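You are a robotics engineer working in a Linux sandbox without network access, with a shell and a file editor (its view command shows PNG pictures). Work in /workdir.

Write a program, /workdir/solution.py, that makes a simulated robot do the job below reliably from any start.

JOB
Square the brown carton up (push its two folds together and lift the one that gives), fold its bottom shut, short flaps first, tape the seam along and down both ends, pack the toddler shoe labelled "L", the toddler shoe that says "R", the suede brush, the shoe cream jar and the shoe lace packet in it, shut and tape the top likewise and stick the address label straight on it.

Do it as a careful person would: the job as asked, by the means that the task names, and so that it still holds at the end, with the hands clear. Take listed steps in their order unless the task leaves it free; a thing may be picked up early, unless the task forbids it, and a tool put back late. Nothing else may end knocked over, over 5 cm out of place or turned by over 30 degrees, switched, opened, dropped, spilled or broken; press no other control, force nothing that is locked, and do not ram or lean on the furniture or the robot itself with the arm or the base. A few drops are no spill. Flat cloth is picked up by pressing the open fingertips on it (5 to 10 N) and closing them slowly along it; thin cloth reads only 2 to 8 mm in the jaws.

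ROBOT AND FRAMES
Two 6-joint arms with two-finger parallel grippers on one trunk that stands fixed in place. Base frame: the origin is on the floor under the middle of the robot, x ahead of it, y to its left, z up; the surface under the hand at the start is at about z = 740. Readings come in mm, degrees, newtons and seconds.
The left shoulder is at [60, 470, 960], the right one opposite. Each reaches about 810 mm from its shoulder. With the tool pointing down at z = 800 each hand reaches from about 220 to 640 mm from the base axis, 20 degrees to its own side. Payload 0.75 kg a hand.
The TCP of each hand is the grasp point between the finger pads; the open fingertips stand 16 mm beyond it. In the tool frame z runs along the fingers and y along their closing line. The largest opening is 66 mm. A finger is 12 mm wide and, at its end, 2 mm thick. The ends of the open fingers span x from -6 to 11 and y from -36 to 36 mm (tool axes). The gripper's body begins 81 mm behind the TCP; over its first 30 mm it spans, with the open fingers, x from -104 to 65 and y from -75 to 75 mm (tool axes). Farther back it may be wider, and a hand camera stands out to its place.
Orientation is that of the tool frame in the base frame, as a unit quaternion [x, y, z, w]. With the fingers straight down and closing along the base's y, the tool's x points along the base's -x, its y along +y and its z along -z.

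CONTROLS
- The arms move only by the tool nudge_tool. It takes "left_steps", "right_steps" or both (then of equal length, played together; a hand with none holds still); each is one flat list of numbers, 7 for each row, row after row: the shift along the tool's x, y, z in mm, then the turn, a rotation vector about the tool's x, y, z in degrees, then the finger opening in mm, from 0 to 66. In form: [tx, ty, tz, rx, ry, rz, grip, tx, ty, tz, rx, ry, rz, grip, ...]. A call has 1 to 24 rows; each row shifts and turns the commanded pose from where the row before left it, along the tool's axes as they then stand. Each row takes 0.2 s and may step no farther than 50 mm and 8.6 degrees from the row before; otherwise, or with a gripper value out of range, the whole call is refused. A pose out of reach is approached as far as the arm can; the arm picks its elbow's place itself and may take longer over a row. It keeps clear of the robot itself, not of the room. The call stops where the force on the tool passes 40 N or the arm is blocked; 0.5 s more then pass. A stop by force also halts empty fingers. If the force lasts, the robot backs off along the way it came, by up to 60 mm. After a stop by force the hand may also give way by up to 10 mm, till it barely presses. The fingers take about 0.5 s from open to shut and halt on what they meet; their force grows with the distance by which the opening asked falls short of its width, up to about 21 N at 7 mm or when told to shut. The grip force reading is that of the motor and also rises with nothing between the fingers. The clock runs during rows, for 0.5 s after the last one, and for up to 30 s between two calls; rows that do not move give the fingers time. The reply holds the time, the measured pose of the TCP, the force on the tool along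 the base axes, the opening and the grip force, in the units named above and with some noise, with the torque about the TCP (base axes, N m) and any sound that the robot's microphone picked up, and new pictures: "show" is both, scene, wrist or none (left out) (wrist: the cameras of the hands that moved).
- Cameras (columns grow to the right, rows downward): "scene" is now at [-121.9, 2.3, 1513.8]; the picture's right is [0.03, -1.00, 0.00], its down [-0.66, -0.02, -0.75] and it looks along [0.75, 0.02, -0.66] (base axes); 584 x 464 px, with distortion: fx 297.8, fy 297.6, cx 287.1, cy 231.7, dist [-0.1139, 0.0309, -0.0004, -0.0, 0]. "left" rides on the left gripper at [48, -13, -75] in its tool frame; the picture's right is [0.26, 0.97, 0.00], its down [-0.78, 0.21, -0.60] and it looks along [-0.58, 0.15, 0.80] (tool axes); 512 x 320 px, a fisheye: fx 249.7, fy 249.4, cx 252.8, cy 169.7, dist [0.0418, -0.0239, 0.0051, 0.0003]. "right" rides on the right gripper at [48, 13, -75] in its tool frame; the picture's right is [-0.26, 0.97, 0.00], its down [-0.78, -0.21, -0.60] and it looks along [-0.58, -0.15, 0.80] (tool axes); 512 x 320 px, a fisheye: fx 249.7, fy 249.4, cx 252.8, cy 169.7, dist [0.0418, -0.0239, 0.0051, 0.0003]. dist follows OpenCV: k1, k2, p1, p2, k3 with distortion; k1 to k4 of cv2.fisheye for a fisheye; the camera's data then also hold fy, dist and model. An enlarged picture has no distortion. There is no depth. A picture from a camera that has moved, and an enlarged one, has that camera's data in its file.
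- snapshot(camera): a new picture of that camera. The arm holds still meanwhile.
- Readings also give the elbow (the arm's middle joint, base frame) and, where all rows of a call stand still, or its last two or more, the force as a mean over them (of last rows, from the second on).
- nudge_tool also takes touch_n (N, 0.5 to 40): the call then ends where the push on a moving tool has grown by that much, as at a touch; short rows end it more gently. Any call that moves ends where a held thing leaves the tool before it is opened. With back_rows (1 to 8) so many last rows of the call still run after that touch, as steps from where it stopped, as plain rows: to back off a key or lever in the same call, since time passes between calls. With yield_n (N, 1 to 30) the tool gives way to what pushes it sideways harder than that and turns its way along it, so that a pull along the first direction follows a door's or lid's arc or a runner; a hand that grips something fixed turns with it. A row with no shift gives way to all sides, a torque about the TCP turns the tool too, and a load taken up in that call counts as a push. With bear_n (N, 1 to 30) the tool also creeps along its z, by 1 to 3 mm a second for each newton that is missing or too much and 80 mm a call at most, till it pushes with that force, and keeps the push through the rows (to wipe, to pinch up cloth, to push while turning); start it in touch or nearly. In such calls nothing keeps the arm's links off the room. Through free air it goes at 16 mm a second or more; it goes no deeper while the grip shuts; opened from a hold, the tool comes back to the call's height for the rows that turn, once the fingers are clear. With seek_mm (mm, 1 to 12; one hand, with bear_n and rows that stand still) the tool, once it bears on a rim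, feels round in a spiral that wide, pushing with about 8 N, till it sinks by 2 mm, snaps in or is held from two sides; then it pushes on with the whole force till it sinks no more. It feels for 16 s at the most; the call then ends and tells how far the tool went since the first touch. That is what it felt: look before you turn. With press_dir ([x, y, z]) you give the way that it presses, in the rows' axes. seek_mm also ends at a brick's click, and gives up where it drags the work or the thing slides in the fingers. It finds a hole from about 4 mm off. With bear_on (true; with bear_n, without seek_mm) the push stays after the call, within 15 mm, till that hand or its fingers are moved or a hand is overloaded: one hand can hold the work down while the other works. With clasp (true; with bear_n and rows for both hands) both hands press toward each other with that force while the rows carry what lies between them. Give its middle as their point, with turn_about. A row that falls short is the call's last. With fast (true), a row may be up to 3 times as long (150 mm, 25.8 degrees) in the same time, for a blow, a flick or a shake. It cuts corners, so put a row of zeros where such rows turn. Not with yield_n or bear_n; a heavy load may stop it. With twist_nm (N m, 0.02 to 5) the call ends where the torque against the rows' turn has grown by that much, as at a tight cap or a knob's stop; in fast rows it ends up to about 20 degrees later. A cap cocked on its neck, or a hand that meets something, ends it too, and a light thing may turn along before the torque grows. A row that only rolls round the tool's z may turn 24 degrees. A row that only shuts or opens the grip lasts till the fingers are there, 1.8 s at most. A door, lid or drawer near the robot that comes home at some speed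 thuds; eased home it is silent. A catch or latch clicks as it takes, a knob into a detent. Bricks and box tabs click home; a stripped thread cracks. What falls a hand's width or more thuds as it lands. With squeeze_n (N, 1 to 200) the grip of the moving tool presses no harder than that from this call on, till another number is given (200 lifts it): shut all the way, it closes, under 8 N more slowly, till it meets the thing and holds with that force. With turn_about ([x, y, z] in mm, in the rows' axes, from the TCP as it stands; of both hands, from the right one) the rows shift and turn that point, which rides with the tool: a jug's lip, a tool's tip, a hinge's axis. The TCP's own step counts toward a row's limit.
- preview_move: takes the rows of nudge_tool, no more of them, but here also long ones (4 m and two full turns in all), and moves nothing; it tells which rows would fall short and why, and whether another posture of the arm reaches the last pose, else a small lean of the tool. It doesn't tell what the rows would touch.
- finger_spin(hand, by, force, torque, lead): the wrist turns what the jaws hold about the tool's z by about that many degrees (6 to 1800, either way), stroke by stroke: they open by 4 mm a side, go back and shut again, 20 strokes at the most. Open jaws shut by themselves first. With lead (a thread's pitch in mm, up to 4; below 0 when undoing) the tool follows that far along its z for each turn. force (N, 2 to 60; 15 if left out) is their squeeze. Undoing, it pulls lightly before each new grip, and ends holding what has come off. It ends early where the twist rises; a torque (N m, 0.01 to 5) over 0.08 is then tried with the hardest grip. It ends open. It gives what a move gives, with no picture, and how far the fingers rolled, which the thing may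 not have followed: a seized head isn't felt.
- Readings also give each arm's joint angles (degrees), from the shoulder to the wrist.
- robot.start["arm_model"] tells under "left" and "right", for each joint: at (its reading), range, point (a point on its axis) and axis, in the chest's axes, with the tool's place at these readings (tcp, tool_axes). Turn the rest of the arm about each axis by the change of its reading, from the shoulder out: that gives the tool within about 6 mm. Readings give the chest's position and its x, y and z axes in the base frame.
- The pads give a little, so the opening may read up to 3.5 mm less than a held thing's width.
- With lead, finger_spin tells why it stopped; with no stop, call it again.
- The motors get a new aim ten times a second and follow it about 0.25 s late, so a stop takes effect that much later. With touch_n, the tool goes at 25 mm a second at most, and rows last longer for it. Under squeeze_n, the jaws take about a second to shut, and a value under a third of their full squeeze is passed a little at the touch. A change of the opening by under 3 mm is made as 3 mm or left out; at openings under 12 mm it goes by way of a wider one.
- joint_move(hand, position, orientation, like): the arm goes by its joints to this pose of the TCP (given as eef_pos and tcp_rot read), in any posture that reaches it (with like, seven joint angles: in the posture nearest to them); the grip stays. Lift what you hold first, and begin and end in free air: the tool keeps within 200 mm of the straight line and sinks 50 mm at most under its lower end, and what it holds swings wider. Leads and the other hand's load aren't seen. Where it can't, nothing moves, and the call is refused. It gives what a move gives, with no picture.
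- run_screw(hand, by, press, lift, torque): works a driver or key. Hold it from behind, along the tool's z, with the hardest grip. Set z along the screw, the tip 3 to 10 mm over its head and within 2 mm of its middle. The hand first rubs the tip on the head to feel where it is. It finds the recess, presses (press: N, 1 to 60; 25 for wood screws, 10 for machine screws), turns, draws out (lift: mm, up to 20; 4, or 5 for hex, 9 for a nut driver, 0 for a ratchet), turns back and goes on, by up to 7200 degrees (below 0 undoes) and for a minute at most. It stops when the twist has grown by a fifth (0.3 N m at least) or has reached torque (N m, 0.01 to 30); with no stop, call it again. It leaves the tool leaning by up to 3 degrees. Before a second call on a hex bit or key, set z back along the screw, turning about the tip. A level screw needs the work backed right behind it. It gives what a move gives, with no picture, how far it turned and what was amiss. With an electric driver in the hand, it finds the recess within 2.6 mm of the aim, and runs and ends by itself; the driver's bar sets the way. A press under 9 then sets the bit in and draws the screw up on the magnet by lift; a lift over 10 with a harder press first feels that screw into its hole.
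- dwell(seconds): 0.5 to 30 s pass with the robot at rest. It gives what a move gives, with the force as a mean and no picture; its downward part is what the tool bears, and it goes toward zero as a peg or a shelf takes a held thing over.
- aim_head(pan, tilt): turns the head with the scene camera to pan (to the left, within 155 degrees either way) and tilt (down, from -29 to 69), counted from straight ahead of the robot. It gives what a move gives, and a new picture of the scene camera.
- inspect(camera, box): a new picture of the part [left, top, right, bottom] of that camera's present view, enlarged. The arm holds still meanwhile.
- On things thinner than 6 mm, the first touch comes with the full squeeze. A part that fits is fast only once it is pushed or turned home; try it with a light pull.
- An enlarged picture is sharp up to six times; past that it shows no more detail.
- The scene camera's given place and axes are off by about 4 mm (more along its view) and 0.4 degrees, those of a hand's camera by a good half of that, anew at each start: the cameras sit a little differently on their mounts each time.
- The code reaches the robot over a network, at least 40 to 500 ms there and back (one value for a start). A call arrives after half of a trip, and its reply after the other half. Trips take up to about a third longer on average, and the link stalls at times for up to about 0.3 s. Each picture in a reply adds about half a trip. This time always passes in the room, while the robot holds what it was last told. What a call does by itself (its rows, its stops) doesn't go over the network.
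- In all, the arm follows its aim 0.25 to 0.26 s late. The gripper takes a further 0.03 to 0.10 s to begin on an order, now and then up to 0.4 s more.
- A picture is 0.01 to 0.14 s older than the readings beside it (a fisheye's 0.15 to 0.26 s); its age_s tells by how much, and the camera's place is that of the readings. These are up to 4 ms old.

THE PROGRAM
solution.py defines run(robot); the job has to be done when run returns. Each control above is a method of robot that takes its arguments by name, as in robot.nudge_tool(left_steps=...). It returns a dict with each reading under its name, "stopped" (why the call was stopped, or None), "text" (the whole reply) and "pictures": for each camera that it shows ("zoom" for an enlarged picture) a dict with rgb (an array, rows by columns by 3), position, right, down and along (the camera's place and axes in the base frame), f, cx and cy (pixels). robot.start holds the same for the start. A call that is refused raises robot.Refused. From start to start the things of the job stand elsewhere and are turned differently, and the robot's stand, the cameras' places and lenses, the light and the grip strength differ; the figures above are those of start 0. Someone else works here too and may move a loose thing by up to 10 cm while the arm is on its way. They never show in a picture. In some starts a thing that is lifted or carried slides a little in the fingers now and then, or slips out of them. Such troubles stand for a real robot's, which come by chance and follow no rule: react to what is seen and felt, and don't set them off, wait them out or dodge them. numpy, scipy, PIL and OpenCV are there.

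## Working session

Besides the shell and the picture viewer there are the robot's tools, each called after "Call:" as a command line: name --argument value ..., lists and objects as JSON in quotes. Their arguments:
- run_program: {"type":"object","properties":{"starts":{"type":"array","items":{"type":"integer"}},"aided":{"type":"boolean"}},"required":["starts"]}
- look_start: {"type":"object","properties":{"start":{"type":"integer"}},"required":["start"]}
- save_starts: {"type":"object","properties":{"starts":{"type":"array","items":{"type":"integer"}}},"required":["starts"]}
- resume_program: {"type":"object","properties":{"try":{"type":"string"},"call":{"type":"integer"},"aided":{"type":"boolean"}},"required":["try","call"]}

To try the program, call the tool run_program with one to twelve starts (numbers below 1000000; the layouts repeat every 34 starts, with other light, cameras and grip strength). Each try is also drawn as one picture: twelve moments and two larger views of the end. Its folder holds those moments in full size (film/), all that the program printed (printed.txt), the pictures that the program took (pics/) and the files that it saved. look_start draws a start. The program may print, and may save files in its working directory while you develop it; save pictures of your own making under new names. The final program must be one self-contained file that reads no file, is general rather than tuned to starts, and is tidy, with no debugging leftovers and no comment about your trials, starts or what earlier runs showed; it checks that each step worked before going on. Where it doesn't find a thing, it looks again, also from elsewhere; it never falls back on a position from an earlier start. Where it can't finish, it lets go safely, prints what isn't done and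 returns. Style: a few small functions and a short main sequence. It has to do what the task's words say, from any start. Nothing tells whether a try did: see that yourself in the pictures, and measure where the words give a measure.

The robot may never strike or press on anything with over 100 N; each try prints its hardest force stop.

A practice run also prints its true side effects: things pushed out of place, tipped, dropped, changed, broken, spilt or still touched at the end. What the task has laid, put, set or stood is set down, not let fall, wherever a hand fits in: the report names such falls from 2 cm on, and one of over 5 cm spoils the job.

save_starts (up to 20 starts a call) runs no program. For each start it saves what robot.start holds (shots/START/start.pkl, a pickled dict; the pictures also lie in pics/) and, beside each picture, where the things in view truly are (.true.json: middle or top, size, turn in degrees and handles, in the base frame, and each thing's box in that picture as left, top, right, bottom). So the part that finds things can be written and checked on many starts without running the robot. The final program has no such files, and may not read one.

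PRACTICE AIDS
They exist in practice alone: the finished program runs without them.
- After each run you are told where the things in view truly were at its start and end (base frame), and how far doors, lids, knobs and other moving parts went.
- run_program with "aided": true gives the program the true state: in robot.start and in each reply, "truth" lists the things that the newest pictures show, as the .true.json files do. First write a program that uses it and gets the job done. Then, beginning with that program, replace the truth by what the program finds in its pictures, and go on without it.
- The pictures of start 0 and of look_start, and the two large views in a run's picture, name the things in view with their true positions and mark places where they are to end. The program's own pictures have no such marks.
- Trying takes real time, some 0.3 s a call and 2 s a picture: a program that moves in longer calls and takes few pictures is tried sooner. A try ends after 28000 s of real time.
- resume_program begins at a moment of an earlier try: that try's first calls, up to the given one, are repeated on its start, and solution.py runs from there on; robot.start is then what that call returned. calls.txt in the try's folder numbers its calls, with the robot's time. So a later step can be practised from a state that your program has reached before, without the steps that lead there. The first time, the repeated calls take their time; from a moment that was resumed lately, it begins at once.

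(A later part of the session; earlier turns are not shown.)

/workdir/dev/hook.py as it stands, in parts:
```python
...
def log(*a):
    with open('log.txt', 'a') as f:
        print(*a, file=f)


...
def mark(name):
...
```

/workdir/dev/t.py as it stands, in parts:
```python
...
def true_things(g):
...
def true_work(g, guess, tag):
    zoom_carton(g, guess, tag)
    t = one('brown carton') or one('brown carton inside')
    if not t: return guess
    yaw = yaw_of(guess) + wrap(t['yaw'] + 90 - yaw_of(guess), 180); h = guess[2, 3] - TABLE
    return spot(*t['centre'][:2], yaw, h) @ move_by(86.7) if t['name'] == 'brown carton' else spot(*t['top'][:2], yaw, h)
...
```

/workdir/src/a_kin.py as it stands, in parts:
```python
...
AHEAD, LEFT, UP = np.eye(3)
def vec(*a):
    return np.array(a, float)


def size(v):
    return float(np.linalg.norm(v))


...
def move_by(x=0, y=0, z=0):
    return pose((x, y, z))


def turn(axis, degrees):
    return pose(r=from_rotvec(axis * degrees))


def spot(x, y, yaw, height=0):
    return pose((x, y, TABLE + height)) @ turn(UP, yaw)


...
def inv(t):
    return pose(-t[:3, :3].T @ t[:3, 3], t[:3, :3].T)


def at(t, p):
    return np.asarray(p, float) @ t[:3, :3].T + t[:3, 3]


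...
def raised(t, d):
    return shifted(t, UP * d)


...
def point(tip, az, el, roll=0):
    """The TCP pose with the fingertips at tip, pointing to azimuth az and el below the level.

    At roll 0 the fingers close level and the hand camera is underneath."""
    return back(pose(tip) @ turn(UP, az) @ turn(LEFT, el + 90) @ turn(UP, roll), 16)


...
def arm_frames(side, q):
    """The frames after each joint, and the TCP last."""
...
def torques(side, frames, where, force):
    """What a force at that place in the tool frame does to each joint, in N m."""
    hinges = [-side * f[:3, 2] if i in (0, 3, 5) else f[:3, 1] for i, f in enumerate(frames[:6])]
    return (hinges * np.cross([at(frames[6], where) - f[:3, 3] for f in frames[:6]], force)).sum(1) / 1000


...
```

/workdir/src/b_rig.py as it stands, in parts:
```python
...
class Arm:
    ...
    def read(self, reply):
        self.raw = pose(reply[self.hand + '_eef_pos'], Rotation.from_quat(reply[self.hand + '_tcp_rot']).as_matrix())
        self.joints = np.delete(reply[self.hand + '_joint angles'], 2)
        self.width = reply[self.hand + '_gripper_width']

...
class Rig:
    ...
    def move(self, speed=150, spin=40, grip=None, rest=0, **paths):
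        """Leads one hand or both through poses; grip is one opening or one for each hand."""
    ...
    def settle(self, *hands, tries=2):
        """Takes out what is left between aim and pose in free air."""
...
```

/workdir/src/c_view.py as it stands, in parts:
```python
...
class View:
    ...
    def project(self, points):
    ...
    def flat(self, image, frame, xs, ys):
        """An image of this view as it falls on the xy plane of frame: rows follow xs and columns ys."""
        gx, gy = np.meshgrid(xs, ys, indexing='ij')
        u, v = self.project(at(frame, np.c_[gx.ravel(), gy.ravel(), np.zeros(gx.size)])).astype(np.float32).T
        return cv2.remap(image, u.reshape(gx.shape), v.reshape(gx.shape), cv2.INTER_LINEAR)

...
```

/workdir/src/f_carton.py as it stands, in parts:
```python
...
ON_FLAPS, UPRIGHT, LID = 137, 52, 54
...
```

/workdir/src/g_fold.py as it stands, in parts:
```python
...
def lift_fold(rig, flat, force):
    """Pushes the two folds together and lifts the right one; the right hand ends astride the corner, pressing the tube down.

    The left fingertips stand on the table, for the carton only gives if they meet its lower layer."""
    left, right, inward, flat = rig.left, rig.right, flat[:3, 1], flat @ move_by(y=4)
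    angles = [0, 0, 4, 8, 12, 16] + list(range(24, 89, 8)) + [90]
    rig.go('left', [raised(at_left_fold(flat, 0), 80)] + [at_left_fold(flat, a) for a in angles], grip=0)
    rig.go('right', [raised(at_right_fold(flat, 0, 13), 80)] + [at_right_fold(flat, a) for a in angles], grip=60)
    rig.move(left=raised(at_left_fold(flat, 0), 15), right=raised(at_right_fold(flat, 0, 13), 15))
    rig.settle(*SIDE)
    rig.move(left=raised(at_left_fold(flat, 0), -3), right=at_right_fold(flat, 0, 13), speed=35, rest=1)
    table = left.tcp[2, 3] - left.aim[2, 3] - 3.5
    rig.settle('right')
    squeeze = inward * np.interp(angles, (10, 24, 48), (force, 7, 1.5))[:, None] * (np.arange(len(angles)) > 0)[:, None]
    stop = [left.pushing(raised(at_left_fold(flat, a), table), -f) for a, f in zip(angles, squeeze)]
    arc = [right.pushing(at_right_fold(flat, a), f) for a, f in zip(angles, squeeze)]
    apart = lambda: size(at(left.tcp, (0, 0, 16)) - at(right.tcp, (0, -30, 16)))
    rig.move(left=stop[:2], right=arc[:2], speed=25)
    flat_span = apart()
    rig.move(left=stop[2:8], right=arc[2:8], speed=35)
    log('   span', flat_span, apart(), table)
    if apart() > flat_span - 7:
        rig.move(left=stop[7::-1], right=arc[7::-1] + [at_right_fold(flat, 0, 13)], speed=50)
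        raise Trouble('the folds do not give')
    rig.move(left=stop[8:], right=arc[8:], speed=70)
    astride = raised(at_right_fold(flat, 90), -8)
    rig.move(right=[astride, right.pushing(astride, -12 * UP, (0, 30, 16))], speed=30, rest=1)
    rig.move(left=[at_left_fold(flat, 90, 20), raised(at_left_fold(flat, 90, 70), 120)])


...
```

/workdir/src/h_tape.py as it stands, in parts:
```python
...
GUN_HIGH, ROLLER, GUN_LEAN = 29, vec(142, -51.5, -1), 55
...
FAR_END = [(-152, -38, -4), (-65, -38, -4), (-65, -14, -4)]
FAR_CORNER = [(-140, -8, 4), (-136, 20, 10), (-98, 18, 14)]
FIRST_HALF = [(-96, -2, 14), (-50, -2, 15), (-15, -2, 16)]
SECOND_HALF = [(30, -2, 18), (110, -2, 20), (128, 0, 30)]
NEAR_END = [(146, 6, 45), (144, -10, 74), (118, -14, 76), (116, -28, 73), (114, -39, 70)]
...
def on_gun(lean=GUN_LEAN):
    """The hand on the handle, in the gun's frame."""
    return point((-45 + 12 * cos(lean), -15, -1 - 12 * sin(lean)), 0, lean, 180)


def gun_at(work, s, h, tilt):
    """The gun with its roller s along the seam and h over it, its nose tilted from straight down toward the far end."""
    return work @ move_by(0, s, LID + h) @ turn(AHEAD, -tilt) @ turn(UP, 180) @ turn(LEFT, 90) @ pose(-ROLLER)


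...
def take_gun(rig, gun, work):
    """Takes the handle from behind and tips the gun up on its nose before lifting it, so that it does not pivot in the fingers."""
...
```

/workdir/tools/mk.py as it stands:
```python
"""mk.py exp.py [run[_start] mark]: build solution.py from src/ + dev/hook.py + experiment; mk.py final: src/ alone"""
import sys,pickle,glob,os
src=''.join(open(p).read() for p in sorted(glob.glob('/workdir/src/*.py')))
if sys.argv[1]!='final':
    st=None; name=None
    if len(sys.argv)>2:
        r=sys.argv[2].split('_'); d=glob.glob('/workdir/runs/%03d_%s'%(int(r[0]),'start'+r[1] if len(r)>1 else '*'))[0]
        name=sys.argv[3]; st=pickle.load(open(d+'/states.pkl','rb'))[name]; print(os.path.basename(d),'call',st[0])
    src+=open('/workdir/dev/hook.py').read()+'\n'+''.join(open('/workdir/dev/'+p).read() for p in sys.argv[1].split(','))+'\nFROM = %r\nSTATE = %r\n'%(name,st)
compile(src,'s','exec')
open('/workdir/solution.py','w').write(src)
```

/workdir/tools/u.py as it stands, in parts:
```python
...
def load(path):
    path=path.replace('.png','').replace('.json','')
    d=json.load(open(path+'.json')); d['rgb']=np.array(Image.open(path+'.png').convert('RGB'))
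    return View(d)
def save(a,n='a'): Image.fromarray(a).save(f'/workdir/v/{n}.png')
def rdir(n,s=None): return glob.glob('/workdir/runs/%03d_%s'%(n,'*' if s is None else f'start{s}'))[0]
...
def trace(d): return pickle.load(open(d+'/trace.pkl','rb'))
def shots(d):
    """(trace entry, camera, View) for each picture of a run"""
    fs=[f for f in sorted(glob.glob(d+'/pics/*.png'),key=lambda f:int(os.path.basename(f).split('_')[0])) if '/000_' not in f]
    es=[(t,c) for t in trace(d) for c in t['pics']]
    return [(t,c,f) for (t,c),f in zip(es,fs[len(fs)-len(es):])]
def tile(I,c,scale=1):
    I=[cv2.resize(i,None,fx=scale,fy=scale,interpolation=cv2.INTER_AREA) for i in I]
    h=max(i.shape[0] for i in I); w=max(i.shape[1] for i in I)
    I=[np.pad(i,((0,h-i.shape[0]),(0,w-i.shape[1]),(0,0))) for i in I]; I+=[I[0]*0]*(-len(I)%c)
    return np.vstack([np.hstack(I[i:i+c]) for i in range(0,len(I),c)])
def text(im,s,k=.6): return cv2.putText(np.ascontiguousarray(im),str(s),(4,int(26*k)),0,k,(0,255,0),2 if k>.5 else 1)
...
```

View /workdir/runs/073_start12/film.png

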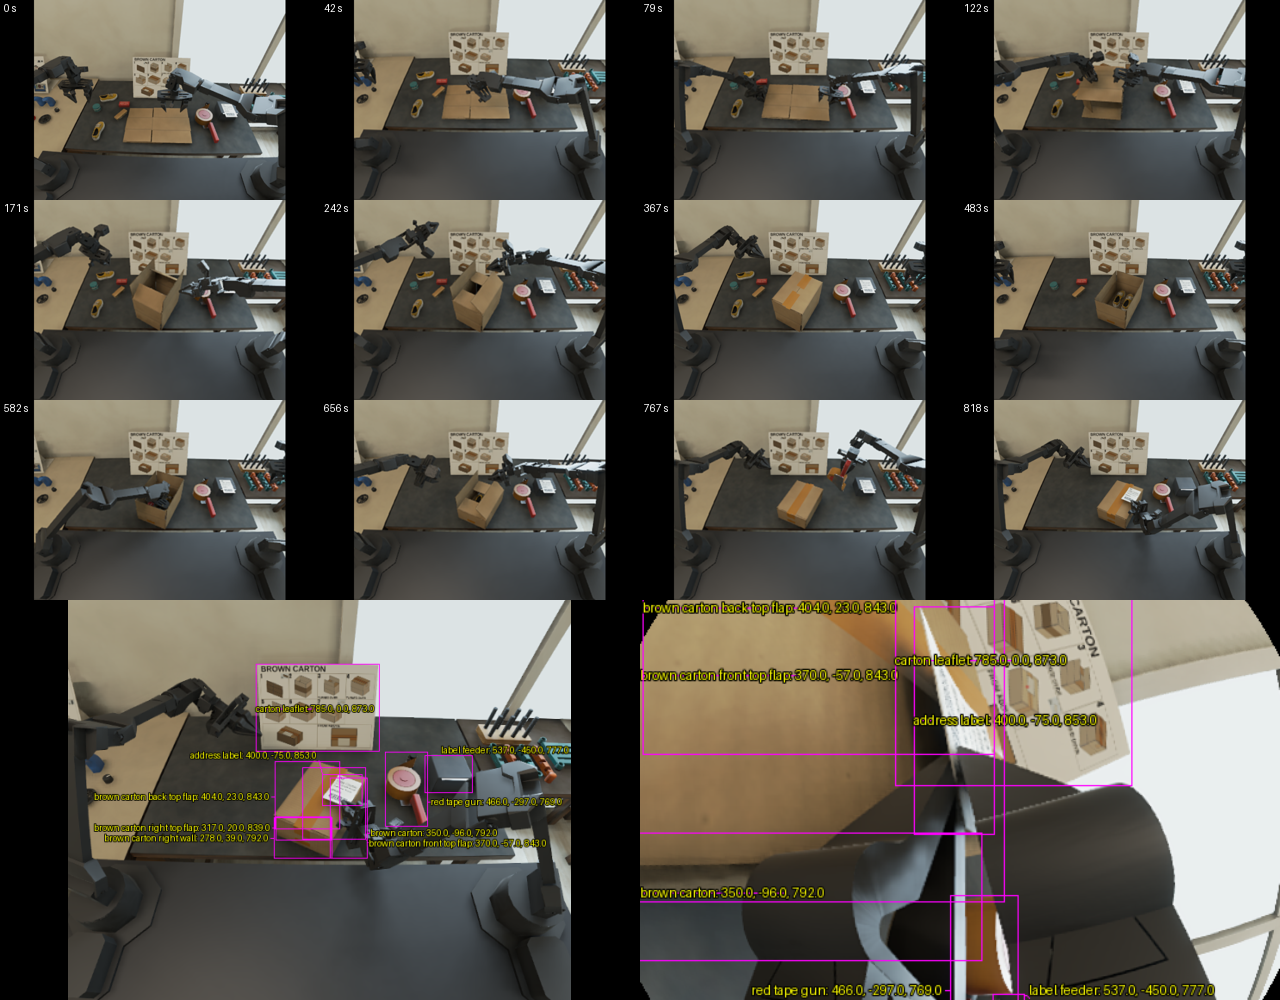

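```bash
cd /workdir && cat > /tmp/a.py <<'E'
exec(open('/workdir/tools/u.py').read())
S=shots(rdir(73,12))
I=[text(np.array(Image.open(f).convert('RGB')),'%d %s'%(t['n'],t.get('tag'))) for t,c,f in S if t.get('tag') in ('taped','gun')]
print([i.shape for i in I]); save(tile(I,3,.75))
E
python3 /tmp/a.py && python3 tools/tv.py 73 12 142 178 | cut -c1-200
```

```text
[(462, 584, 3), (462, 584, 3), (462, 584, 3), (462, 584, 3), (462, 584, 3), (462, 584, 3)]
142 aim_h taping/true_things |l [324 15 922] off [1 -4 14] F [-5 5 12] q3 101 q5 -62 |r [368 -220 1036] off [0 0 1] F [6 4 -1] q3 111 q5 63 Fb=90 Kb=90 Lb=90 Lw=88 Rb=90 [327, -73, 876] y-28 t90  
143 inspe aping/true_things/zoom Fb=90 Kb=90 Lb=90 Lw=88 Rb=90 [327, -73, 876] y-28 t90  
144 joint ping/take_gun/go/swing |r [386 -319 864] off [0 0 -1] F [1 1 3] q3 139 q5 18   
145 nudge taping/take_gun |r [386 -319 814] off [-1 1 0] F [1 0 2] q3 141 q5 16   
146 nudge taping/take_gun/settle   
147 nudge taping/take_gun/settle   
148 nudge taping/take_gun |r [409 -317 771] off [1 1 1] F [-4 -2 4] q3 136 q5 18   
149 nudge taping/take_gun/jaws   
150 nudge taping/take_gun |r [419 -316 919] off [0 -1 -4] F [-8 -3 -4] q3 85 q5 91   
151 nudge taping/take_gun |r [520 -81 1162] off [2 2 0] F [-10 -8 -10] q3 59 q5 52   
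152 nudge taping/take_gun/settle   
153 nudge taping/take_gun/settle   
154 inspe taping/rel/zoom Fb=90 Kb=90 Lb=90 Lw=88 Rb=90 [327, -74, 876] y-28 t90  
155 nudge taping/roll_tape/roll |r [544 -93 1079] off [-2 0 -4] F [1 0 -1] q3 68 q5 48   
156 nudge aping/roll_tape/settle   
157 nudge aping/roll_tape/settle   
158 nudge taping/roll_tape/roll |r [467 -53 1079] off [15 -11 5] F [16 2 -4] q3 80 q5 38  rip 
159 nudge taping/roll_tape/roll |r [467 -53 1103] off [11 -9 4] F [ 5 -3 -10] q3 77 q5 42   
160 nudge taping/roll_tape/roll |r [443 -40 1141] off [5 -3 0] F [10 8 -1] q3 76 q5 39   
161 nudge taping/roll_tape/roll   
162 nudge taping/roll_tape/roll |r [364 1 1121] off [1 -3 13] F [6 7 2] q3 85 q5 32  snap, rip, rip, rip 
163 nudge taping/roll_tape |l [407 60 964] off [0 -2 -2] F [-9 5 0] q3 83 q5 -73   
164 nudge taping/roll_tape |l [407 60 925] off [2 -3 14] F [0 0 13] q3 85 q5 -71   
165 nudge taping/roll_tape/roll |r [197 90 1113] off [46 -23 20] F [-1 -8 -2] q3 80 q5 43  snap, rip, rip 
166 nudge taping/roll_tape/roll  rip 
167 nudge taping/roll_tape/roll |r [119 131 991] off [-16 11 41] F [ 4 -13 -4] q3 63 q5 73   
168 nudge taping/roll_tape/roll   
169 nudge taping/roll_tape/roll |r [315 27 1193] off [-47 25 -8] F [3 13 2] q3 69 q5 51   
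170 nudge taping/roll_tape/roll   
171 nudge taping/roll_tape |l [473 183 1059] off [-2 1 6] F [-10 3 -2] q3 70 q5 -95   
172 inspe taping/rel/zoom Fb=90 Kb=90 Kt=1 Lb=90 Lw=88 Rb=90 [326, -74, 876] y-29 t90  
173 nudge taping/put_gun |r [419 -316 944] off [28 70 79] F [-1 0 -2] q3 67 q5 100  snap 
174 nudge taping/put_gun   
175 nudge taping/put_gun |r [419 -316 919] off [0 1 2] F [1 1 6] q3 85 q5 90   
176 nudge taping/put_gun |r [409 -317 771] off [-1 -1 -1] F [3 0 2] q3 137 q5 20   
177 nudge taping/put_gun/jaws   
178 nudge taping/put_gun |r [385 -319 903] off [0 0 0] F [0 0 -6] q3 137 q5 23   
```

View /workdir/v/a.png

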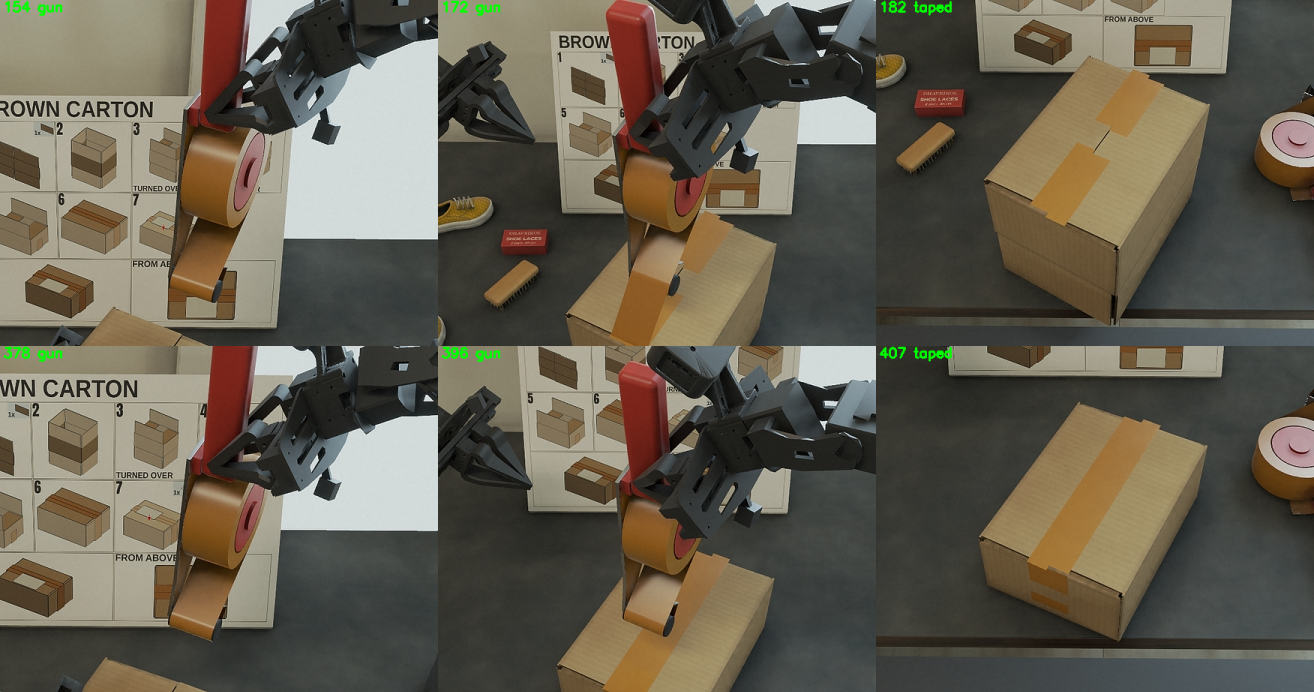

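```bash
cd /workdir && sed -i 's/    if apart() > flat_span - 7:/    if apart() > flat_span - 4.5:/; /log(.   span/d' src/g_fold.py && cat > dev/x6.py <<'E'
def st_gun(g):
    true_things(g); del g.blocks['gun']; take_gun(g, g.gun, g.high); g.hold = on_gun(GUN_LEAN - 1)
def stepwise(g, W, keys, step=14):
    for key in keys:
        last = getattr(g, 'key', key); n = 1 + int(size(vec(*key)[:2] - last[:2]) / step)
        for i in range(n):
            k = vec(*last) + (vec(*key) - last) * (i + 1) / n
            g.heard.clear(); g.move(right=gun_at(W, *k) @ g.hold, speed=30, spin=20)
            a = g.right; G_ = inv(W) @ a.tcp @ inv(g.hold); r = at(G_, ROLLER) - (0, 0, LID)
            log('  ', k.round(), 'at', r, 'dq', a.joints - a.q, 'q', a.q.round(1), 'drag', a.drag.round().astype(int), 'w', a.width, ' '.join(g.heard).replace('None', ''))
        g.key = key
def st_x(g):
    W = g.high
    stepwise(g, W, FAR_END[:1]); g.settle('right'); stepwise(g, W, [(-125, -38, -4)], 99); stepwise(g, W, FAR_END[1:] + FAR_CORNER + FIRST_HALF)
    beside = lambda h: W @ point((55, -10, LID + h), 185, 30, 180)
    g.move(left=[raised(g.left.aim, 35), beside(25)]); g.move(left=beside(-14), speed=40)
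    stepwise(g, W, SECOND_HALF + NEAR_END); true_work(g, W, 'taped')
def dev_main(g):
    st_gun(g); mark('gun'); st_x(g)
E
python3 tools/mk.py t.py,x6.py 73_12 bottom
```

```text
073_start12 call 141
```

Call:
resume_program --try "073_start12" --call 141 --aided true

```text
start 12: the program ran to its end; ended at 373 s after 69 calls; force stops 0; side effects: pc carton back bottom is still touched; pc gun is still touched; picture: runs/074_start12/film.png
truly, at the start (base frame, mm): brown carton middle [441.0, 100.0, 742.0], turned -90.0 degrees; toddler shoe middle [371.0, 385.0, 762.0], turned 0.0 degrees; brown carton inside top [396.0, 100.0, 828.0], turned -90.0 degrees; toddler shoe middle [669.0, 396.0, 762.0], turned -71.0 degrees; suede brush middle [504.0, 267.0, 754.0], turned -34.0 degrees; shoe cream jar middle [558.0, 453.0, 759.0], turned -73.0 degrees; shoe lace packet middle [606.0, 263.0, 751.0], turned -88.0 degrees; address label middle [511.0, -450.0, 815.0], turned -90.0 degrees; brown carton back bottom flap middle [347.0, -70.0, 752.0], turned to 0.0 degrees (shut 90.0, open 0.0); brown carton back wall middle [441.0, -70.0, 752.0], turned to 178.0 degrees (shut 90.0, open 0.0); brown carton front bottom flap middle [347.0, 100.0, 742.0], turned to 0.0 degrees (shut 90.0, open 0.0); brown carton back top flap middle [535.0, -70.0, 752.0], turned to 0.0 degrees (shut 90.0, open 0.0); brown carton left bottom flap middle [351.0, 135.0, 749.0], turned to 0.0 degrees (shut 90.0, open 0.0); brown carton left wall middle [441.0, 135.0, 749.0], turned to 2.0 degrees (shut 90.0, open 0.0); red tape gun middle [455.0, -298.0, 769.0], turned 5.0 degrees; brown carton front top flap middle [535.0, 100.0, 742.0], turned to 0.0 degrees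 (shut 90.0, open 0.0)
truly, at the end (base frame, mm): brown carton middle [326.0, -74.0, 876.0], turned -29.0 degrees; toddler shoe middle [371.0, 385.0, 762.0], turned 0.0 degrees; brown carton inside top [368.0, 2.0, 921.0], turned -29.0 degrees; toddler shoe middle [669.0, 396.0, 762.0], turned -71.0 degrees; suede brush middle [504.0, 267.0, 754.0], turned -34.0 degrees; shoe cream jar middle [558.0, 453.0, 759.0], turned -73.0 degrees; shoe lace packet middle [606.0, 263.0, 751.0], turned -88.0 degrees; address label middle [511.0, -450.0, 815.0], turned -90.0 degrees; brown carton back bottom flap middle [394.0, 37.0, 927.0], turned to 90.3 degrees (shut 90.0, open 0.0); brown carton back wall middle [415.0, 75.0, 876.0], turned to 92.3 degrees (shut 90.0, open 0.0); red tape gun middle [156.0, 105.0, 985.0], turned -32.0 degrees; brown carton right bottom flap middle [440.0, -36.0, 923.0], turned to 90.0 degrees (shut 90.0, open 0.0); brown carton left bottom flap middle [301.0, 37.0, 923.0], turned to 90.0 degrees (shut 90.0, open 0.0); brown carton front bottom flap middle [347.0, -37.0, 927.0], turned to 90.0 degrees (shut 90.0, open 0.0); brown carton right wall middle [477.0, -58.0, 876.0], turned to 87.7 degrees (shut 90.0, open 0.0); brown carton back top flap middle [414.0, 74.0, 783.0], turned to 1.3 degrees (shut 90.0, open 0.0)
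truly, parts that move: brown carton back bottom flap turns from 90 (shut) to 0 (open) degrees: 0 at the start, -2.3 to 90.3 on the way, 90.3 at the end; brown carton back wall turns from 90 (shut) to 0 (open) degrees: 178 at the start, 88 to 178 on the way, 92.3 at the end; brown carton front bottom flap turns from 90 (shut) to 0 (open) degrees: 0 at the start, -2.3 to 90.3 on the way, 90 at the end; brown carton back top flap turns from 90 (shut) to 0 (open) degrees: 0 at the start, -0.4 to 4.8 on the way, 1.3 at the end; brown carton left bottom flap turns from 90 (shut) to 0 (open) degrees: 0 at the start, 0 to 119.2 on the way, 90 at the end; brown carton left wall turns from 90 (shut) to 0 (open) degrees: 2 at the start, 2 to 92 on the way, 87.7 at the end; brown carton front top flap turns from 90 (shut) to 0 (open) degrees: 0 at the start, -1.9 to 4.2 on the way, 0.4 at the end; brown carton left top flap turns from 90 (shut) to 0 (open) degrees: 0 at the start, 0 to 0 on the way, 0 at the end
```

```bash
cd /workdir && cat runs/074_start12/log.txt | sed -e 's/\[ */[/g' -e 's/  */ /g' -e 's/\. / /g' | cut -c1-190
```

```text
== gun call 153 t 291.1 real 285 cpu 0
 [-152 -38 -4.] at [-1.7 -152.3 -40.6] dq [0.1 0.1 0.2 -0.6 -0.2 0.5] q [27.8 24 68.2 43.1 48.7 -49.7] drag [-1 1 1 1 -1 -1] w 21.8 
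 [-125 -38 -4.] at [-1.3 -135.9 -35.6] dq [-0.6 -0.2 -0.1 0.1 -0.2 -1.7] q [30.5 20.9 73.2 42.4 45.5 -48.4] drag [1 -1 1 -1 -1 1] w 21.8 
 [-113 -38 -4.] at [-2.7 -130.5 -35.9] dq [-1 -0.2 -0 0.1 -0.3 -2.5] q [31.8 19.6 75.1 41.9 44.2 -47.6] drag [1 -1 1 -1 -1 1] w 22.1 
 [-101 -38 -4.] at [-2.1 -120.6 -36.1] dq [-1.1 -0.3 0.1 0.1 -0.6 -2.6] q [33.2 18.4 76.9 41.3 42.9 -46.7] drag [1 -1 1 -1 -1 1] w 22.9 
 [-89 -38 -4.] at [-2.1 -112.1 -37.5] dq [-1.2 -0.3 0.4 0.1 -1 -3.5] q [34.5 17.3 78.6 40.7 41.6 -45.6] drag [1 -1 1 -1 -1 1] w 23.9 rip
 [-77 -38 -4.] at [-2.3 -100.6 -38.9] dq [-1.1 -0.1 0.1 -0.5 -0.8 -3 ] q [35.9 16.2 80.2 39.9 40.3 -44.4] drag [1 -1 1 -1 -1 1] w 25.2 
 [-65 -38 -4.] at [-3.8 -95.9 -39 ] dq [-1.5 -0.2 0.3 -0.7 -1.1 -3.6] q [37.3 15.2 81.7 39 39.1 -43.1] drag [1 -1 1 -1 -1 1] w 25.7 
 [-65 -26 -4.] at [-1.7 -91.2 -23.9] dq [-1.1 -0.1 -0.5 -1 -0.4 -3 ] q [37.3 15 79.7 37.4 40.9 -41 ] drag [1 -1 -1 -1 1 1] w 26.5 
 [-65 -14 -4.] at [-2.3 -90.8 -14 ] dq [-1 0 -0.5 -1.1 -0.5 -3 ] q [37.3 14.8 77.7 36 42.7 -39.1] drag [1 -1 -1 -1 1 1] w 26.5 
 [-78 -13 -3.] at [1.2 -90.8 -5.8] dq [-0.4 -0.4 -0.6 -0.7 -0.4 -1.4] q [36.7 15.2 76.6 35.2 43.1 -39.8] drag [-1 0 -1 -1 1 -1] w 26.5 
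 [-90 -12 -1.] at [1.1 -97.6 -10.2] dq [-0.3 0.1 -0.4 0.1 -0.3 -1.2] q [36 15.7 75.5 34.5 43.5 -40.5] drag [-1 1 -1 -1 1 -1] w 25.7 
 [-102 -11 0.] at [-0.7 -107.2 -10.1] dq [-0.1 0 -0.1 -0.5 -0.1 -0.6] q [35.4 16.2 74.4 33.9 43.8 -41.2] drag [-1 1 -1 -1 1 -1] w 24.4 
 [-115 -10 1.] at [0.4 -120.1 -8.7] dq [-0.3 0.1 -0.3 0.1 -0.1 -1.1] q [34.8 16.7 73.4 33.3 44.1 -42 ] drag [-1 1 -1 -1 1 -1] w 23.1 
 [-128 -9 3.] at [-0.2 -131.6 -7.6] dq [-0.2 0.1 -0.4 -0.2 0 -0.6] q [34.2 17.2 72.3 32.7 44.4 -42.8] drag [-1 1 -1 -1 1 -1] w 22.1 
 [-140 -8 4.] at [0.4 -139.7 -4.8] dq [-0.1 -0 -0.2 0.4 0.2 -0.4] q [33.6 17.7 71.2 32.1 44.6 -43.7] drag [-1 1 -1 -1 1 -1] w 21.8 
 [-139 1 6.] at [0.6 -138.8 6.3] dq [-0.2 0 -0.7 0.3 0.5 -0.1] q [35 16.6 71.1 28.8 44.3 -41.7] drag [1 -1 -1 -1 0 1] w 21.8 
 [-137 11 8.] at [3.4 -137.9 17.4] dq [-0.1 -0 -0.7 0.5 -0 -0.3] q [36.4 15.5 70.8 25.5 44.1 -39.7] drag [1 -1 -1 -1 0 1] w 21.8 
 [-136 20 10.] at [4.2 -137.1 26 ] dq [-0 0.2 -0.9 -0 -0.1 0.2] q [37.8 14.6 70.5 22.1 44.1 -37.7] drag [1 -1 -1 -1 0 1] w 21.8 
 [-123 19 11.] at [-0.1 -122.4 19.4] dq [0 -0.3 0.5 0.2 -0.5 -0.2] q [40.3 13 73.1 18.7 42 -35 ] drag [1 -1 1 -1 -1 1] w 21.8 
 [-111 19 13.] at [-0.8 -109.5 20.1] dq [-0.1 -0 -0.2 0.2 0.2 0.1] q [42.8 11.5 75.4 14.9 40.1 -31.8] drag [1 -1 1 -1 -1 1] w 21.8 
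 [-98 18 14.] at [-0.1 -97.2 18.7] dq [-0.1 -0.4 0.6 0.6 -0.6 -0.5] q [45.4 10.3 77.4 10.6 38.5 -28.1] drag [1 -1 1 -1 -1 1] w 21.8 
 [-97 8 14.] at [1.1 -97.5 12.2] dq [-0.1 -0.4 0.2 0 -0.4 0.1] q [45.6 10.2 79.4 10.8 36.5 -28.4] drag [1 -1 1 0 -1 0] w 21.8 
 [-96 -2 14.] at [2.8 -98 9.9] dq [0 -0.8 -0.3 -0 -0.3 -0.5] q [45.7 10.1 81.4 11 34.6 -28.7] drag [1 -1 1 0 -1 0] w 21.8 snap, rip
 [-84 -2 14.] at [3.3 -88.5 10.1] dq [-0.2 -0.8 -0.3 0.3 -0.4 -1 ] q [47.4 9.5 82.3 8.3 34.1 -25.6] drag [1 -1 1 -1 -1 1] w 21.8 
 [-73 -2 14.] at [2.8 -77.2 10.1] dq [-0.4 -0.8 -0.2 0.4 -0.4 -1 ] q [49.2 8.9 83.1 5.4 33.6 -22.4] drag [1 -1 1 -1 -1 1] w 21.8 rip
 [-62 -2 15.] at [3.7 -65 10.2] dq [-0.3 -0.8 -0.1 0.4 -0.7 -0.9] q [51 8.4 83.8 2.4 33.3 -19.1] drag [1 -1 1 -1 -1 1] w 21.8 rip
 [-50 -2 15.] at [4.1 -51.1 10.5] dq [0.1 -0.9 -0.1 -0.6 -0.6 0.3] q [52.8 8 84.4 -0.6 33.1 -15.7] drag [1 -1 1 -1 -1 1] w 21.8 rip
 [-38 -2 15.] at [4.3 -40.5 10.4] dq [-0.3 -0.7 -0.4 0.7 -0.6 -1.1] q [54.7 7.6 85 -4 33.1 -12 ] drag [1 -1 1 -1 -1 1] w 21.8 
 [-27 -2 16.] at [4.7 -29 10.2] dq [-0.1 -1 0 0.1 -1 -0.8] q [56.6 7.4 85.4 -7.3 33.2 -8.4] drag [1 -1 1 -1 -1 1] w 21.8 rip
 [-15 -2 16.] at [3.6 -17.6 10.2] dq [-0 -0.9 -0.1 -0.4 -0.7 -0.4] q [58.5 7.2 85.7 -10.6 33.4 -4.8] drag [1 -1 1 -1 0 1] w 21.8 
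 [-4 -2 16.] at [2.4 -7.1 10.5] dq [-0.1 -1.1 0.1 -0.4 -0.6 -0.4] q [60.5 7.1 85.9 -14.1 33.8 -1.1] drag [1 -1 1 -1 1 1] w 21.8 rip
 [8 -2 17.] at [0.8 3.2 10.2] dq [-0.2 -1.2 0.1 0 -0.1 -0.9] q [62.5 7.1 85.9 -17.5 34.3 2.5] drag [1 -1 1 -1 1 1] w 21.8 
 [19 -2 18.] at [1.6 17.7 10.5] dq [-0.1 -1.3 0.3 0.3 -0.6 -0.7] q [64.5 7.2 85.9 -20.8 35 6 ] drag [1 -1 1 -1 1 1] w 21.8 
 [30 -2 18.] at [-1.3 29.3 10.6] dq [0.1 -1.5 0.4 -0.2 -0.1 -0.1] q [66.5 7.4 85.7 -23.8 35.9 9.2] drag [1 0 0 -1 1 1] w 21.8 
 [43 -2 18.] at [2.9 40 10.4] dq [0 -0.8 -0.4 -0.6 -0.2 -0.5] q [68.7 7.7 85.4 -26.7 37 12.5] drag [1 1 0 -1 1 1] w 21.8 rip
 [57 -2 19.] at [5.7 52.6 10.5] dq [-0.1 -0.2 -1.1 -0.3 -0.1 -1.1] q [70.8 8.1 84.9 -29.3 38.2 15.5] drag [1 1 -1 -1 1 1] w 21.8 rip
 [70 -2 19.] at [5.7 65.3 10.3] dq [-0 -0.4 -0.8 -0.7 -0.2 -1 ] q [72.9 8.7 84.2 -31.7 39.4 18.2] drag [1 1 -1 -1 1 1] w 21.8 rip
 [83 -2 19.] at [6.1 78.1 10.4] dq [-0.3 -0.6 -0.5 -0.3 -0.6 -1.3] q [75 9.3 83.4 -33.9 40.8 20.8] drag [1 1 -1 -1 1 1] w 21.8 
 [97 -2 20.] at [6.1 91.7 10.8] dq [-0.2 -0.4 -0.8 -0.2 -0.4 -1.6] q [77 10.1 82.5 -35.8 42.3 23 ] drag [1 1 -1 -1 1 1] w 21.8 rip
 [110 -2 20.] at [5.8 103.6 10.4] dq [-0.2 -0.1 -1.3 -0.5 0.1 -1.5] q [79 10.9 81.4 -37.5 43.8 25 ] drag [1 1 -1 -1 1 1] w 21.8 rip
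 [119 -1 25.] at [4.7 114.2 10.4] dq [-0 -0.3 -1 -0.7 0.2 -1.2] q [83.5 13.4 79.2 -44.4 48.1 28.4] drag [1 1 -1 -1 1 1] w 21.8 
 [128 0 30.] at [2.7 129.3 4.7] dq [0.1 -0.2 -0.2 -0.2 -0.3 0 ] q [87.6 16.3 76.5 -50.1 52.5 30.4] drag [1 1 -1 -1 1 1] w 21.8 
 [137 3 38.] at [0.6 139.6 2.9] dq [0.1 0.1 -0.3 0.3 -0.2 -0.1] q [92.6 21 72.4 -56.7 58.7 30.9] drag [1 1 -1 -1 1 1] w 21.8 
 [146 6 45.] at [-0.8 146.9 6.3] dq [-0 0.2 -0.6 0.4 0.3 -0.7] q [96.9 26.4 67.6 -62.2 64.4 30 ] drag [1 1 -1 -1 1 -1] w 21.8 
 [145 -2 60.] at [-1.2 146.1 -3.2] dq [-0 0.2 -0.4 0.6 0.1 -0.4] q [101.7 35.7 64.1 -72.7 71.3 29.1] drag [1 1 -1 -1 1 -1] w 21.8 
 [144 -10 74.] at [-1.5 143.7 -10.1] dq [0 0.1 -0.5 0.6 0.2 -0.6] q [104.8 45.8 60.5 -81.9 77.2 26.8] drag [1 1 -1 -1 1 -1] w 21.8 
 [131 -12 75.] at [-1.2 133.8 -11.7] dq [0.3 0.2 -0.7 0.6 0.2 -0.8] q [103.9 44.6 64.2 -83.3 76.4 28.6] drag [-1 -1 1 -1 -1 1] w 21.8 
 [118 -14 76.] at [-1.5 129.3 -14.3] dq [1 -0 -0.5 0.5 -0 -0 ] q [103.1 43.5 67.6 -84.7 75.7 30.3] drag [-1 -1 1 -1 -1 1] w 22.6 
 [117 -21 74.] at [0.3 127.7 -18.2] dq [1 -0.2 -0.3 -0.2 -0.1 -0.1] q [102.7 43 68.6 -84.1 75 31.8] drag [-1 -1 1 0 -1 1] w 22.6 
 [116 -28 73.] at [0.8 126.5 -26.6] dq [0.9 0.4 -0.9 -0.1 0.1 -0.1] q [102.4 42.4 69.6 -83.6 74.1 33.2] drag [-1 -1 1 1 -1 1] w 22.9 
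 [114 -39 70.] at [1.7 122.2 -37.4] dq [0.6 -0.2 0.3 -0.4 -0.4 0.6] q [101.7 40.9 71.6 -82.6 72.4 35.7] drag [-1 -1 1 1 -1 1] w 23.4 
 T taped Fb=90 Kb=90 Kt=1 Kw=92 Lb=90 Rb=90 Rw=88 [326, -74, 876] y-29 t90 inside[368, 2, 921] y-29 tNone
== end call 210 t 373.3 real 410 cpu 1
```

```bash
cd /workdir && cat > /tmp/a.py <<'E'
exec(open('/workdir/tools/u.py').read())
S=shots(rdir(73,12))
t,c,f=[s for s in S if s[0]['n']==143][0]
v=load(f); G=spot(455,-298,5,3)
a=v.flat(v.rgb,G,np.arange(170,-170,-.5),np.arange(90,-90,-.5))
G=spot(455,-298,5,57)
b=v.flat(v.rgb,G,np.arange(170,-170,-.5),np.arange(90,-90,-.5))
t,c,f=[s for s in S if s[0]['n']==407][0]
v=load(f); W=spot(350,-96,63,52)@move_by(86.7)
top=v.flat(v.rgb,W@move_by(z=54),np.arange(60,-60,-.4),np.arange(-136,136,.4)).transpose(1,0,2)
near=v.flat(v.rgb,W@move_by(0,123.5,0)@turn(AHEAD,90),np.arange(60,-60,-.4),np.arange(70,-70,-.4)).transpose(1,0,2)
g=lambda x:np.clip(255*(x/255.)**.7,0,255).astype(np.uint8)
save(tile([g(a),g(b),top,g(near)],4))
E
python3 /tmp/a.py
```

```text
(no output)
```

View /workdir/v/a.png

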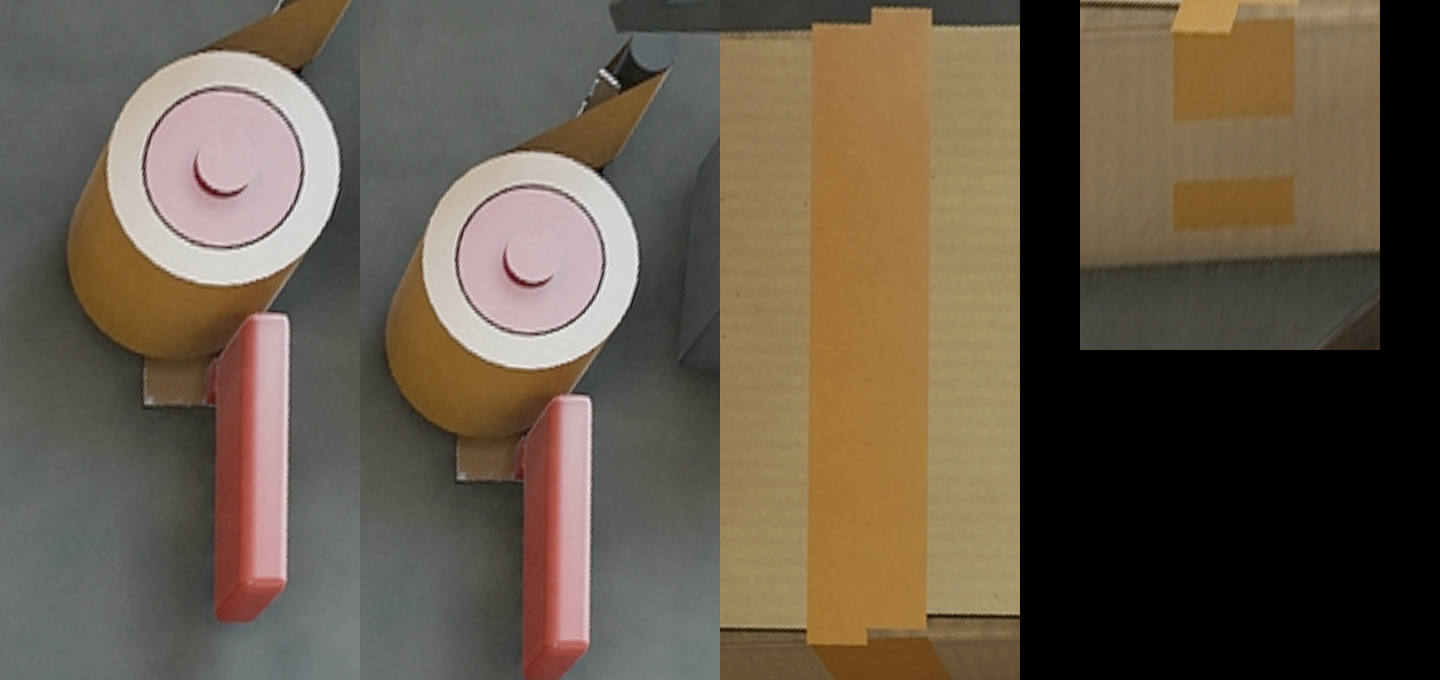

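```bash
cd /workdir && cat > /tmp/a.py <<'E'
exec(open('/workdir/tools/u.py').read())
T=trace(rdir(74,12)); W=spot(327,-73,62,137)@move_by(86.7)
for e in T:
    if e['name']=='nudge_tool' and (156<=e['n']<=168 or e['n']>=201 or 176<e['n']<182):
        r=e['r']; q=np.delete(r['right_joint angles'],2); f=arm_frames(-1,q)
        F,M=vec(*r['right_contact_force']),vec(*r['right_wrist_torque'])
        ax=np.array([ g[:3,2] if i in (0,3,5) else g[:3,1] for i,g in enumerate(f[:6])])
        tau=torques(-1,f,(0,0,0),F)+ax@M
        roller=at(inv(on_gun(54)),ROLLER)
        unit=torques(-1,f,roller,W[:3,1]); unitz=torques(-1,f,roller,UP)
        print(e['n'],'tau',np.round(tau,2).tolist(),'dq',q-e['q']['right'],'per N s',np.round(unit[[0,5]],2).tolist(),'w',r['right_gripper_width'],r['right_gripper_force'],r.get('heard'))
E
python3 /tmp/a.py
```

```text
156 tau [0.95, 1.71, 3.18, -0.55, 1.72, -0.01] dq [-0.1  0.2  0.3  0.4 -0.2 -0.3] per N s [0.56, 0.15] w 21.8 19.9 None
157 tau [-3.13, 2.93, -1.26, -0.56, -2.32, -0.17] dq [-0.6 -0.2 -0.1  0.1 -0.2 -1.7] per N s [0.56, 0.15] w 21.8 20.1 None
158 tau [-4.35, 3.36, -1.06, -1.05, -2.47, -0.35] dq [-1.  -0.2 -0.   0.1 -0.3 -2.5] per N s [0.56, 0.15] w 22.1 19.4 None
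159 tau [-3.86, 3.09, -1.19, -1.02, -2.35, -0.44] dq [-1.1 -0.3  0.1  0.1 -0.6 -2.6] per N s [0.56, 0.15] w 22.9 19.6 None
160 tau [-4.17, 2.5, -1.84, -1.09, -2.68, -0.57] dq [-1.2 -0.3  0.4  0.1 -1.  -3.5] per N s [0.56, 0.15] w 23.9 20.6 rip
161 tau [-4.34, 2.45, -1.66, -1.2, -2.55, -0.62] dq [-1.1 -0.1  0.1 -0.5 -0.8 -3. ] per N s [0.56, 0.15] w 25.2 19.9 None
162 tau [-6.22, 3.72, -1.26, -1.74, -3.01, -0.74] dq [-1.5 -0.2  0.3 -0.7 -1.1 -3.6] per N s [0.56, 0.15] w 25.7 20.1 None
163 tau [-3.51, 5.45, 3.52, -2.06, -0.22, -0.68] dq [-1.1 -0.1 -0.5 -1.  -0.4 -3. ] per N s [0.56, 0.15] w 26.5 20.4 None
164 tau [-3.52, 5.61, 3.47, -2.1, -0.22, -0.69] dq [-1.   0.  -0.5 -1.1 -0.5 -3. ] per N s [0.56, 0.15] w 26.5 20.0 None
165 tau [-0.52, 3.57, 4.49, -1.21, 1.65, -0.3] dq [-0.4 -0.4 -0.6 -0.7 -0.4 -1.4] per N s [0.56, 0.15] w 26.5 19.4 None
166 tau [0.54, 2.57, 4.35, -0.87, 2.04, -0.19] dq [-0.3  0.1 -0.4  0.1 -0.3 -1.2] per N s [0.56, 0.15] w 25.7 20.0 None
167 tau [0.12, 2.98, 4.67, -0.76, 2.27, -0.04] dq [-0.1  0.  -0.1 -0.5 -0.1 -0.6] per N s [0.56, 0.15] w 24.4 19.8 None
168 tau [0.93, 2.89, 4.65, -0.62, 2.3, -0.02] dq [-0.3  0.1 -0.3  0.1 -0.1 -1.1] per N s [0.56, 0.15] w 23.1 20.1 None
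177 tau [-0.9, 2.97, 0.08, -0.02, -0.7, 0.13] dq [-0.1 -0.4  0.2  0.  -0.4  0.1] per N s [0.56, 0.15] w 21.8 19.8 None
178 tau [-0.38, -0.03, -2.85, 0.07, -1.59, 0.04] dq [ 0.  -0.8 -0.3 -0.  -0.3 -0.5] per N s [0.56, 0.15] w 21.8 19.8 snap, rip
179 tau [-1.27, 0.44, -2.28, -0.11, -1.43, 0.06] dq [-0.2 -0.8 -0.3  0.3 -0.4 -1. ] per N s [0.56, 0.15] w 21.8 19.6 None
180 tau [-0.77, 0.29, -2.41, -0.07, -1.41, 0.02] dq [-0.4 -0.8 -0.2  0.4 -0.4 -1. ] per N s [0.56, 0.15] w 21.8 19.6 rip
181 tau [-0.67, 0.55, -2.33, -0.07, -1.42, 0.02] dq [-0.3 -0.8 -0.1  0.4 -0.7 -0.9] per N s [0.56, 0.15] w 21.8 20.5 rip
201 tau [-2.09, 2.64, 4.03, 1.69, 2.09, 0.29] dq [-0.   0.2 -0.6  0.4  0.3 -0.7] per N s [0.55, 0.13] w 21.8 19.8 None
202 tau [-2.29, 1.4, 2.85, 1.52, 1.95, 0.3] dq [-0.   0.2 -0.4  0.6  0.1 -0.4] per N s [0.55, 0.1] w 21.8 20.1 None
203 tau [-3.1, 1.43, 2.66, 1.77, 2.1, 0.32] dq [ 0.   0.1 -0.5  0.6  0.2 -0.6] per N s [0.55, 0.07] w 21.8 20.1 None
204 tau [3.18, 3.84, -0.33, 0.64, -3.09, 0.33] dq [ 0.3  0.2 -0.7  0.6  0.2 -0.8] per N s [0.55, 0.07] w 21.8 20.7 None
205 tau [4.99, 4.1, -0.41, 0.8, -3.55, 0.51] dq [ 1.  -0.  -0.5  0.5 -0.  -0. ] per N s [0.55, 0.07] w 22.6 19.7 None
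206 tau [5.51, 3.76, -0.97, 0.32, -3.83, 0.47] dq [ 1.  -0.2 -0.3 -0.2 -0.1 -0.1] per N s [0.55, 0.07] w 22.6 20.6 None
207 tau [4.79, 3.92, -0.88, 0.32, -3.74, 0.49] dq [ 0.9  0.4 -0.9 -0.1  0.1 -0.1] per N s [0.55, 0.07] w 22.9 20.3 None
208 tau [4.96, 3.8, -0.8, 0.41, -3.54, 0.51] dq [ 0.6 -0.2  0.3 -0.4 -0.4  0.6] per N s [0.55, 0.08] w 23.4 19.9 None
```

```bash
cd /workdir && cat > /tmp/a.py <<'E'
exec(open('/workdir/tools/u.py').read())
S=shots(rdir(73,12))
I=[]
for t,c,f in S:
    if t['n'] in (142,378,154): 
        v=load(f); im=v.rgb.copy()
        for lean,col in ((0,(255,0,0)),(10,(0,255,0)),(20,(0,0,255))):
            B=spot(710,0,0)@turn(LEFT,lean)
            P=v.project(at(B,[(0,-200,0),(0,200,0),(0,200,275),(0,-200,275)]))
            cv2.polylines(im,[P.astype(np.int32)],True,col,1)
        I.append(im if t['n']!=142 else cv2.resize(im[:232,146:438],None,fx=2,fy=2))
save(tile(I,3,.8))
print([ (t['name'],t.get('size'),t.get('centre'),t.get('foot_top_z'),t.get('tilt')) for e in trace(rdir(73,12)) for t in e['r'].get('truth',[]) if 'leaflet' in t['name'] or 'feeder' in t['name']][:3])
E
python3 /tmp/a.py
```

```text
[('label feeder', [120.0, 118.0, 75.0], [537.0, -450.0, 777.0], [740.0, 815.0], 0), ('label feeder', [120.0, 118.0, 75.0], [537.0, -450.0, 777.0], [740.0, 815.0], 0), ('label feeder', [120.0, 118.0, 75.0], [537.0, -450.0, 777.0], [740.0, 815.0], 0)]
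```

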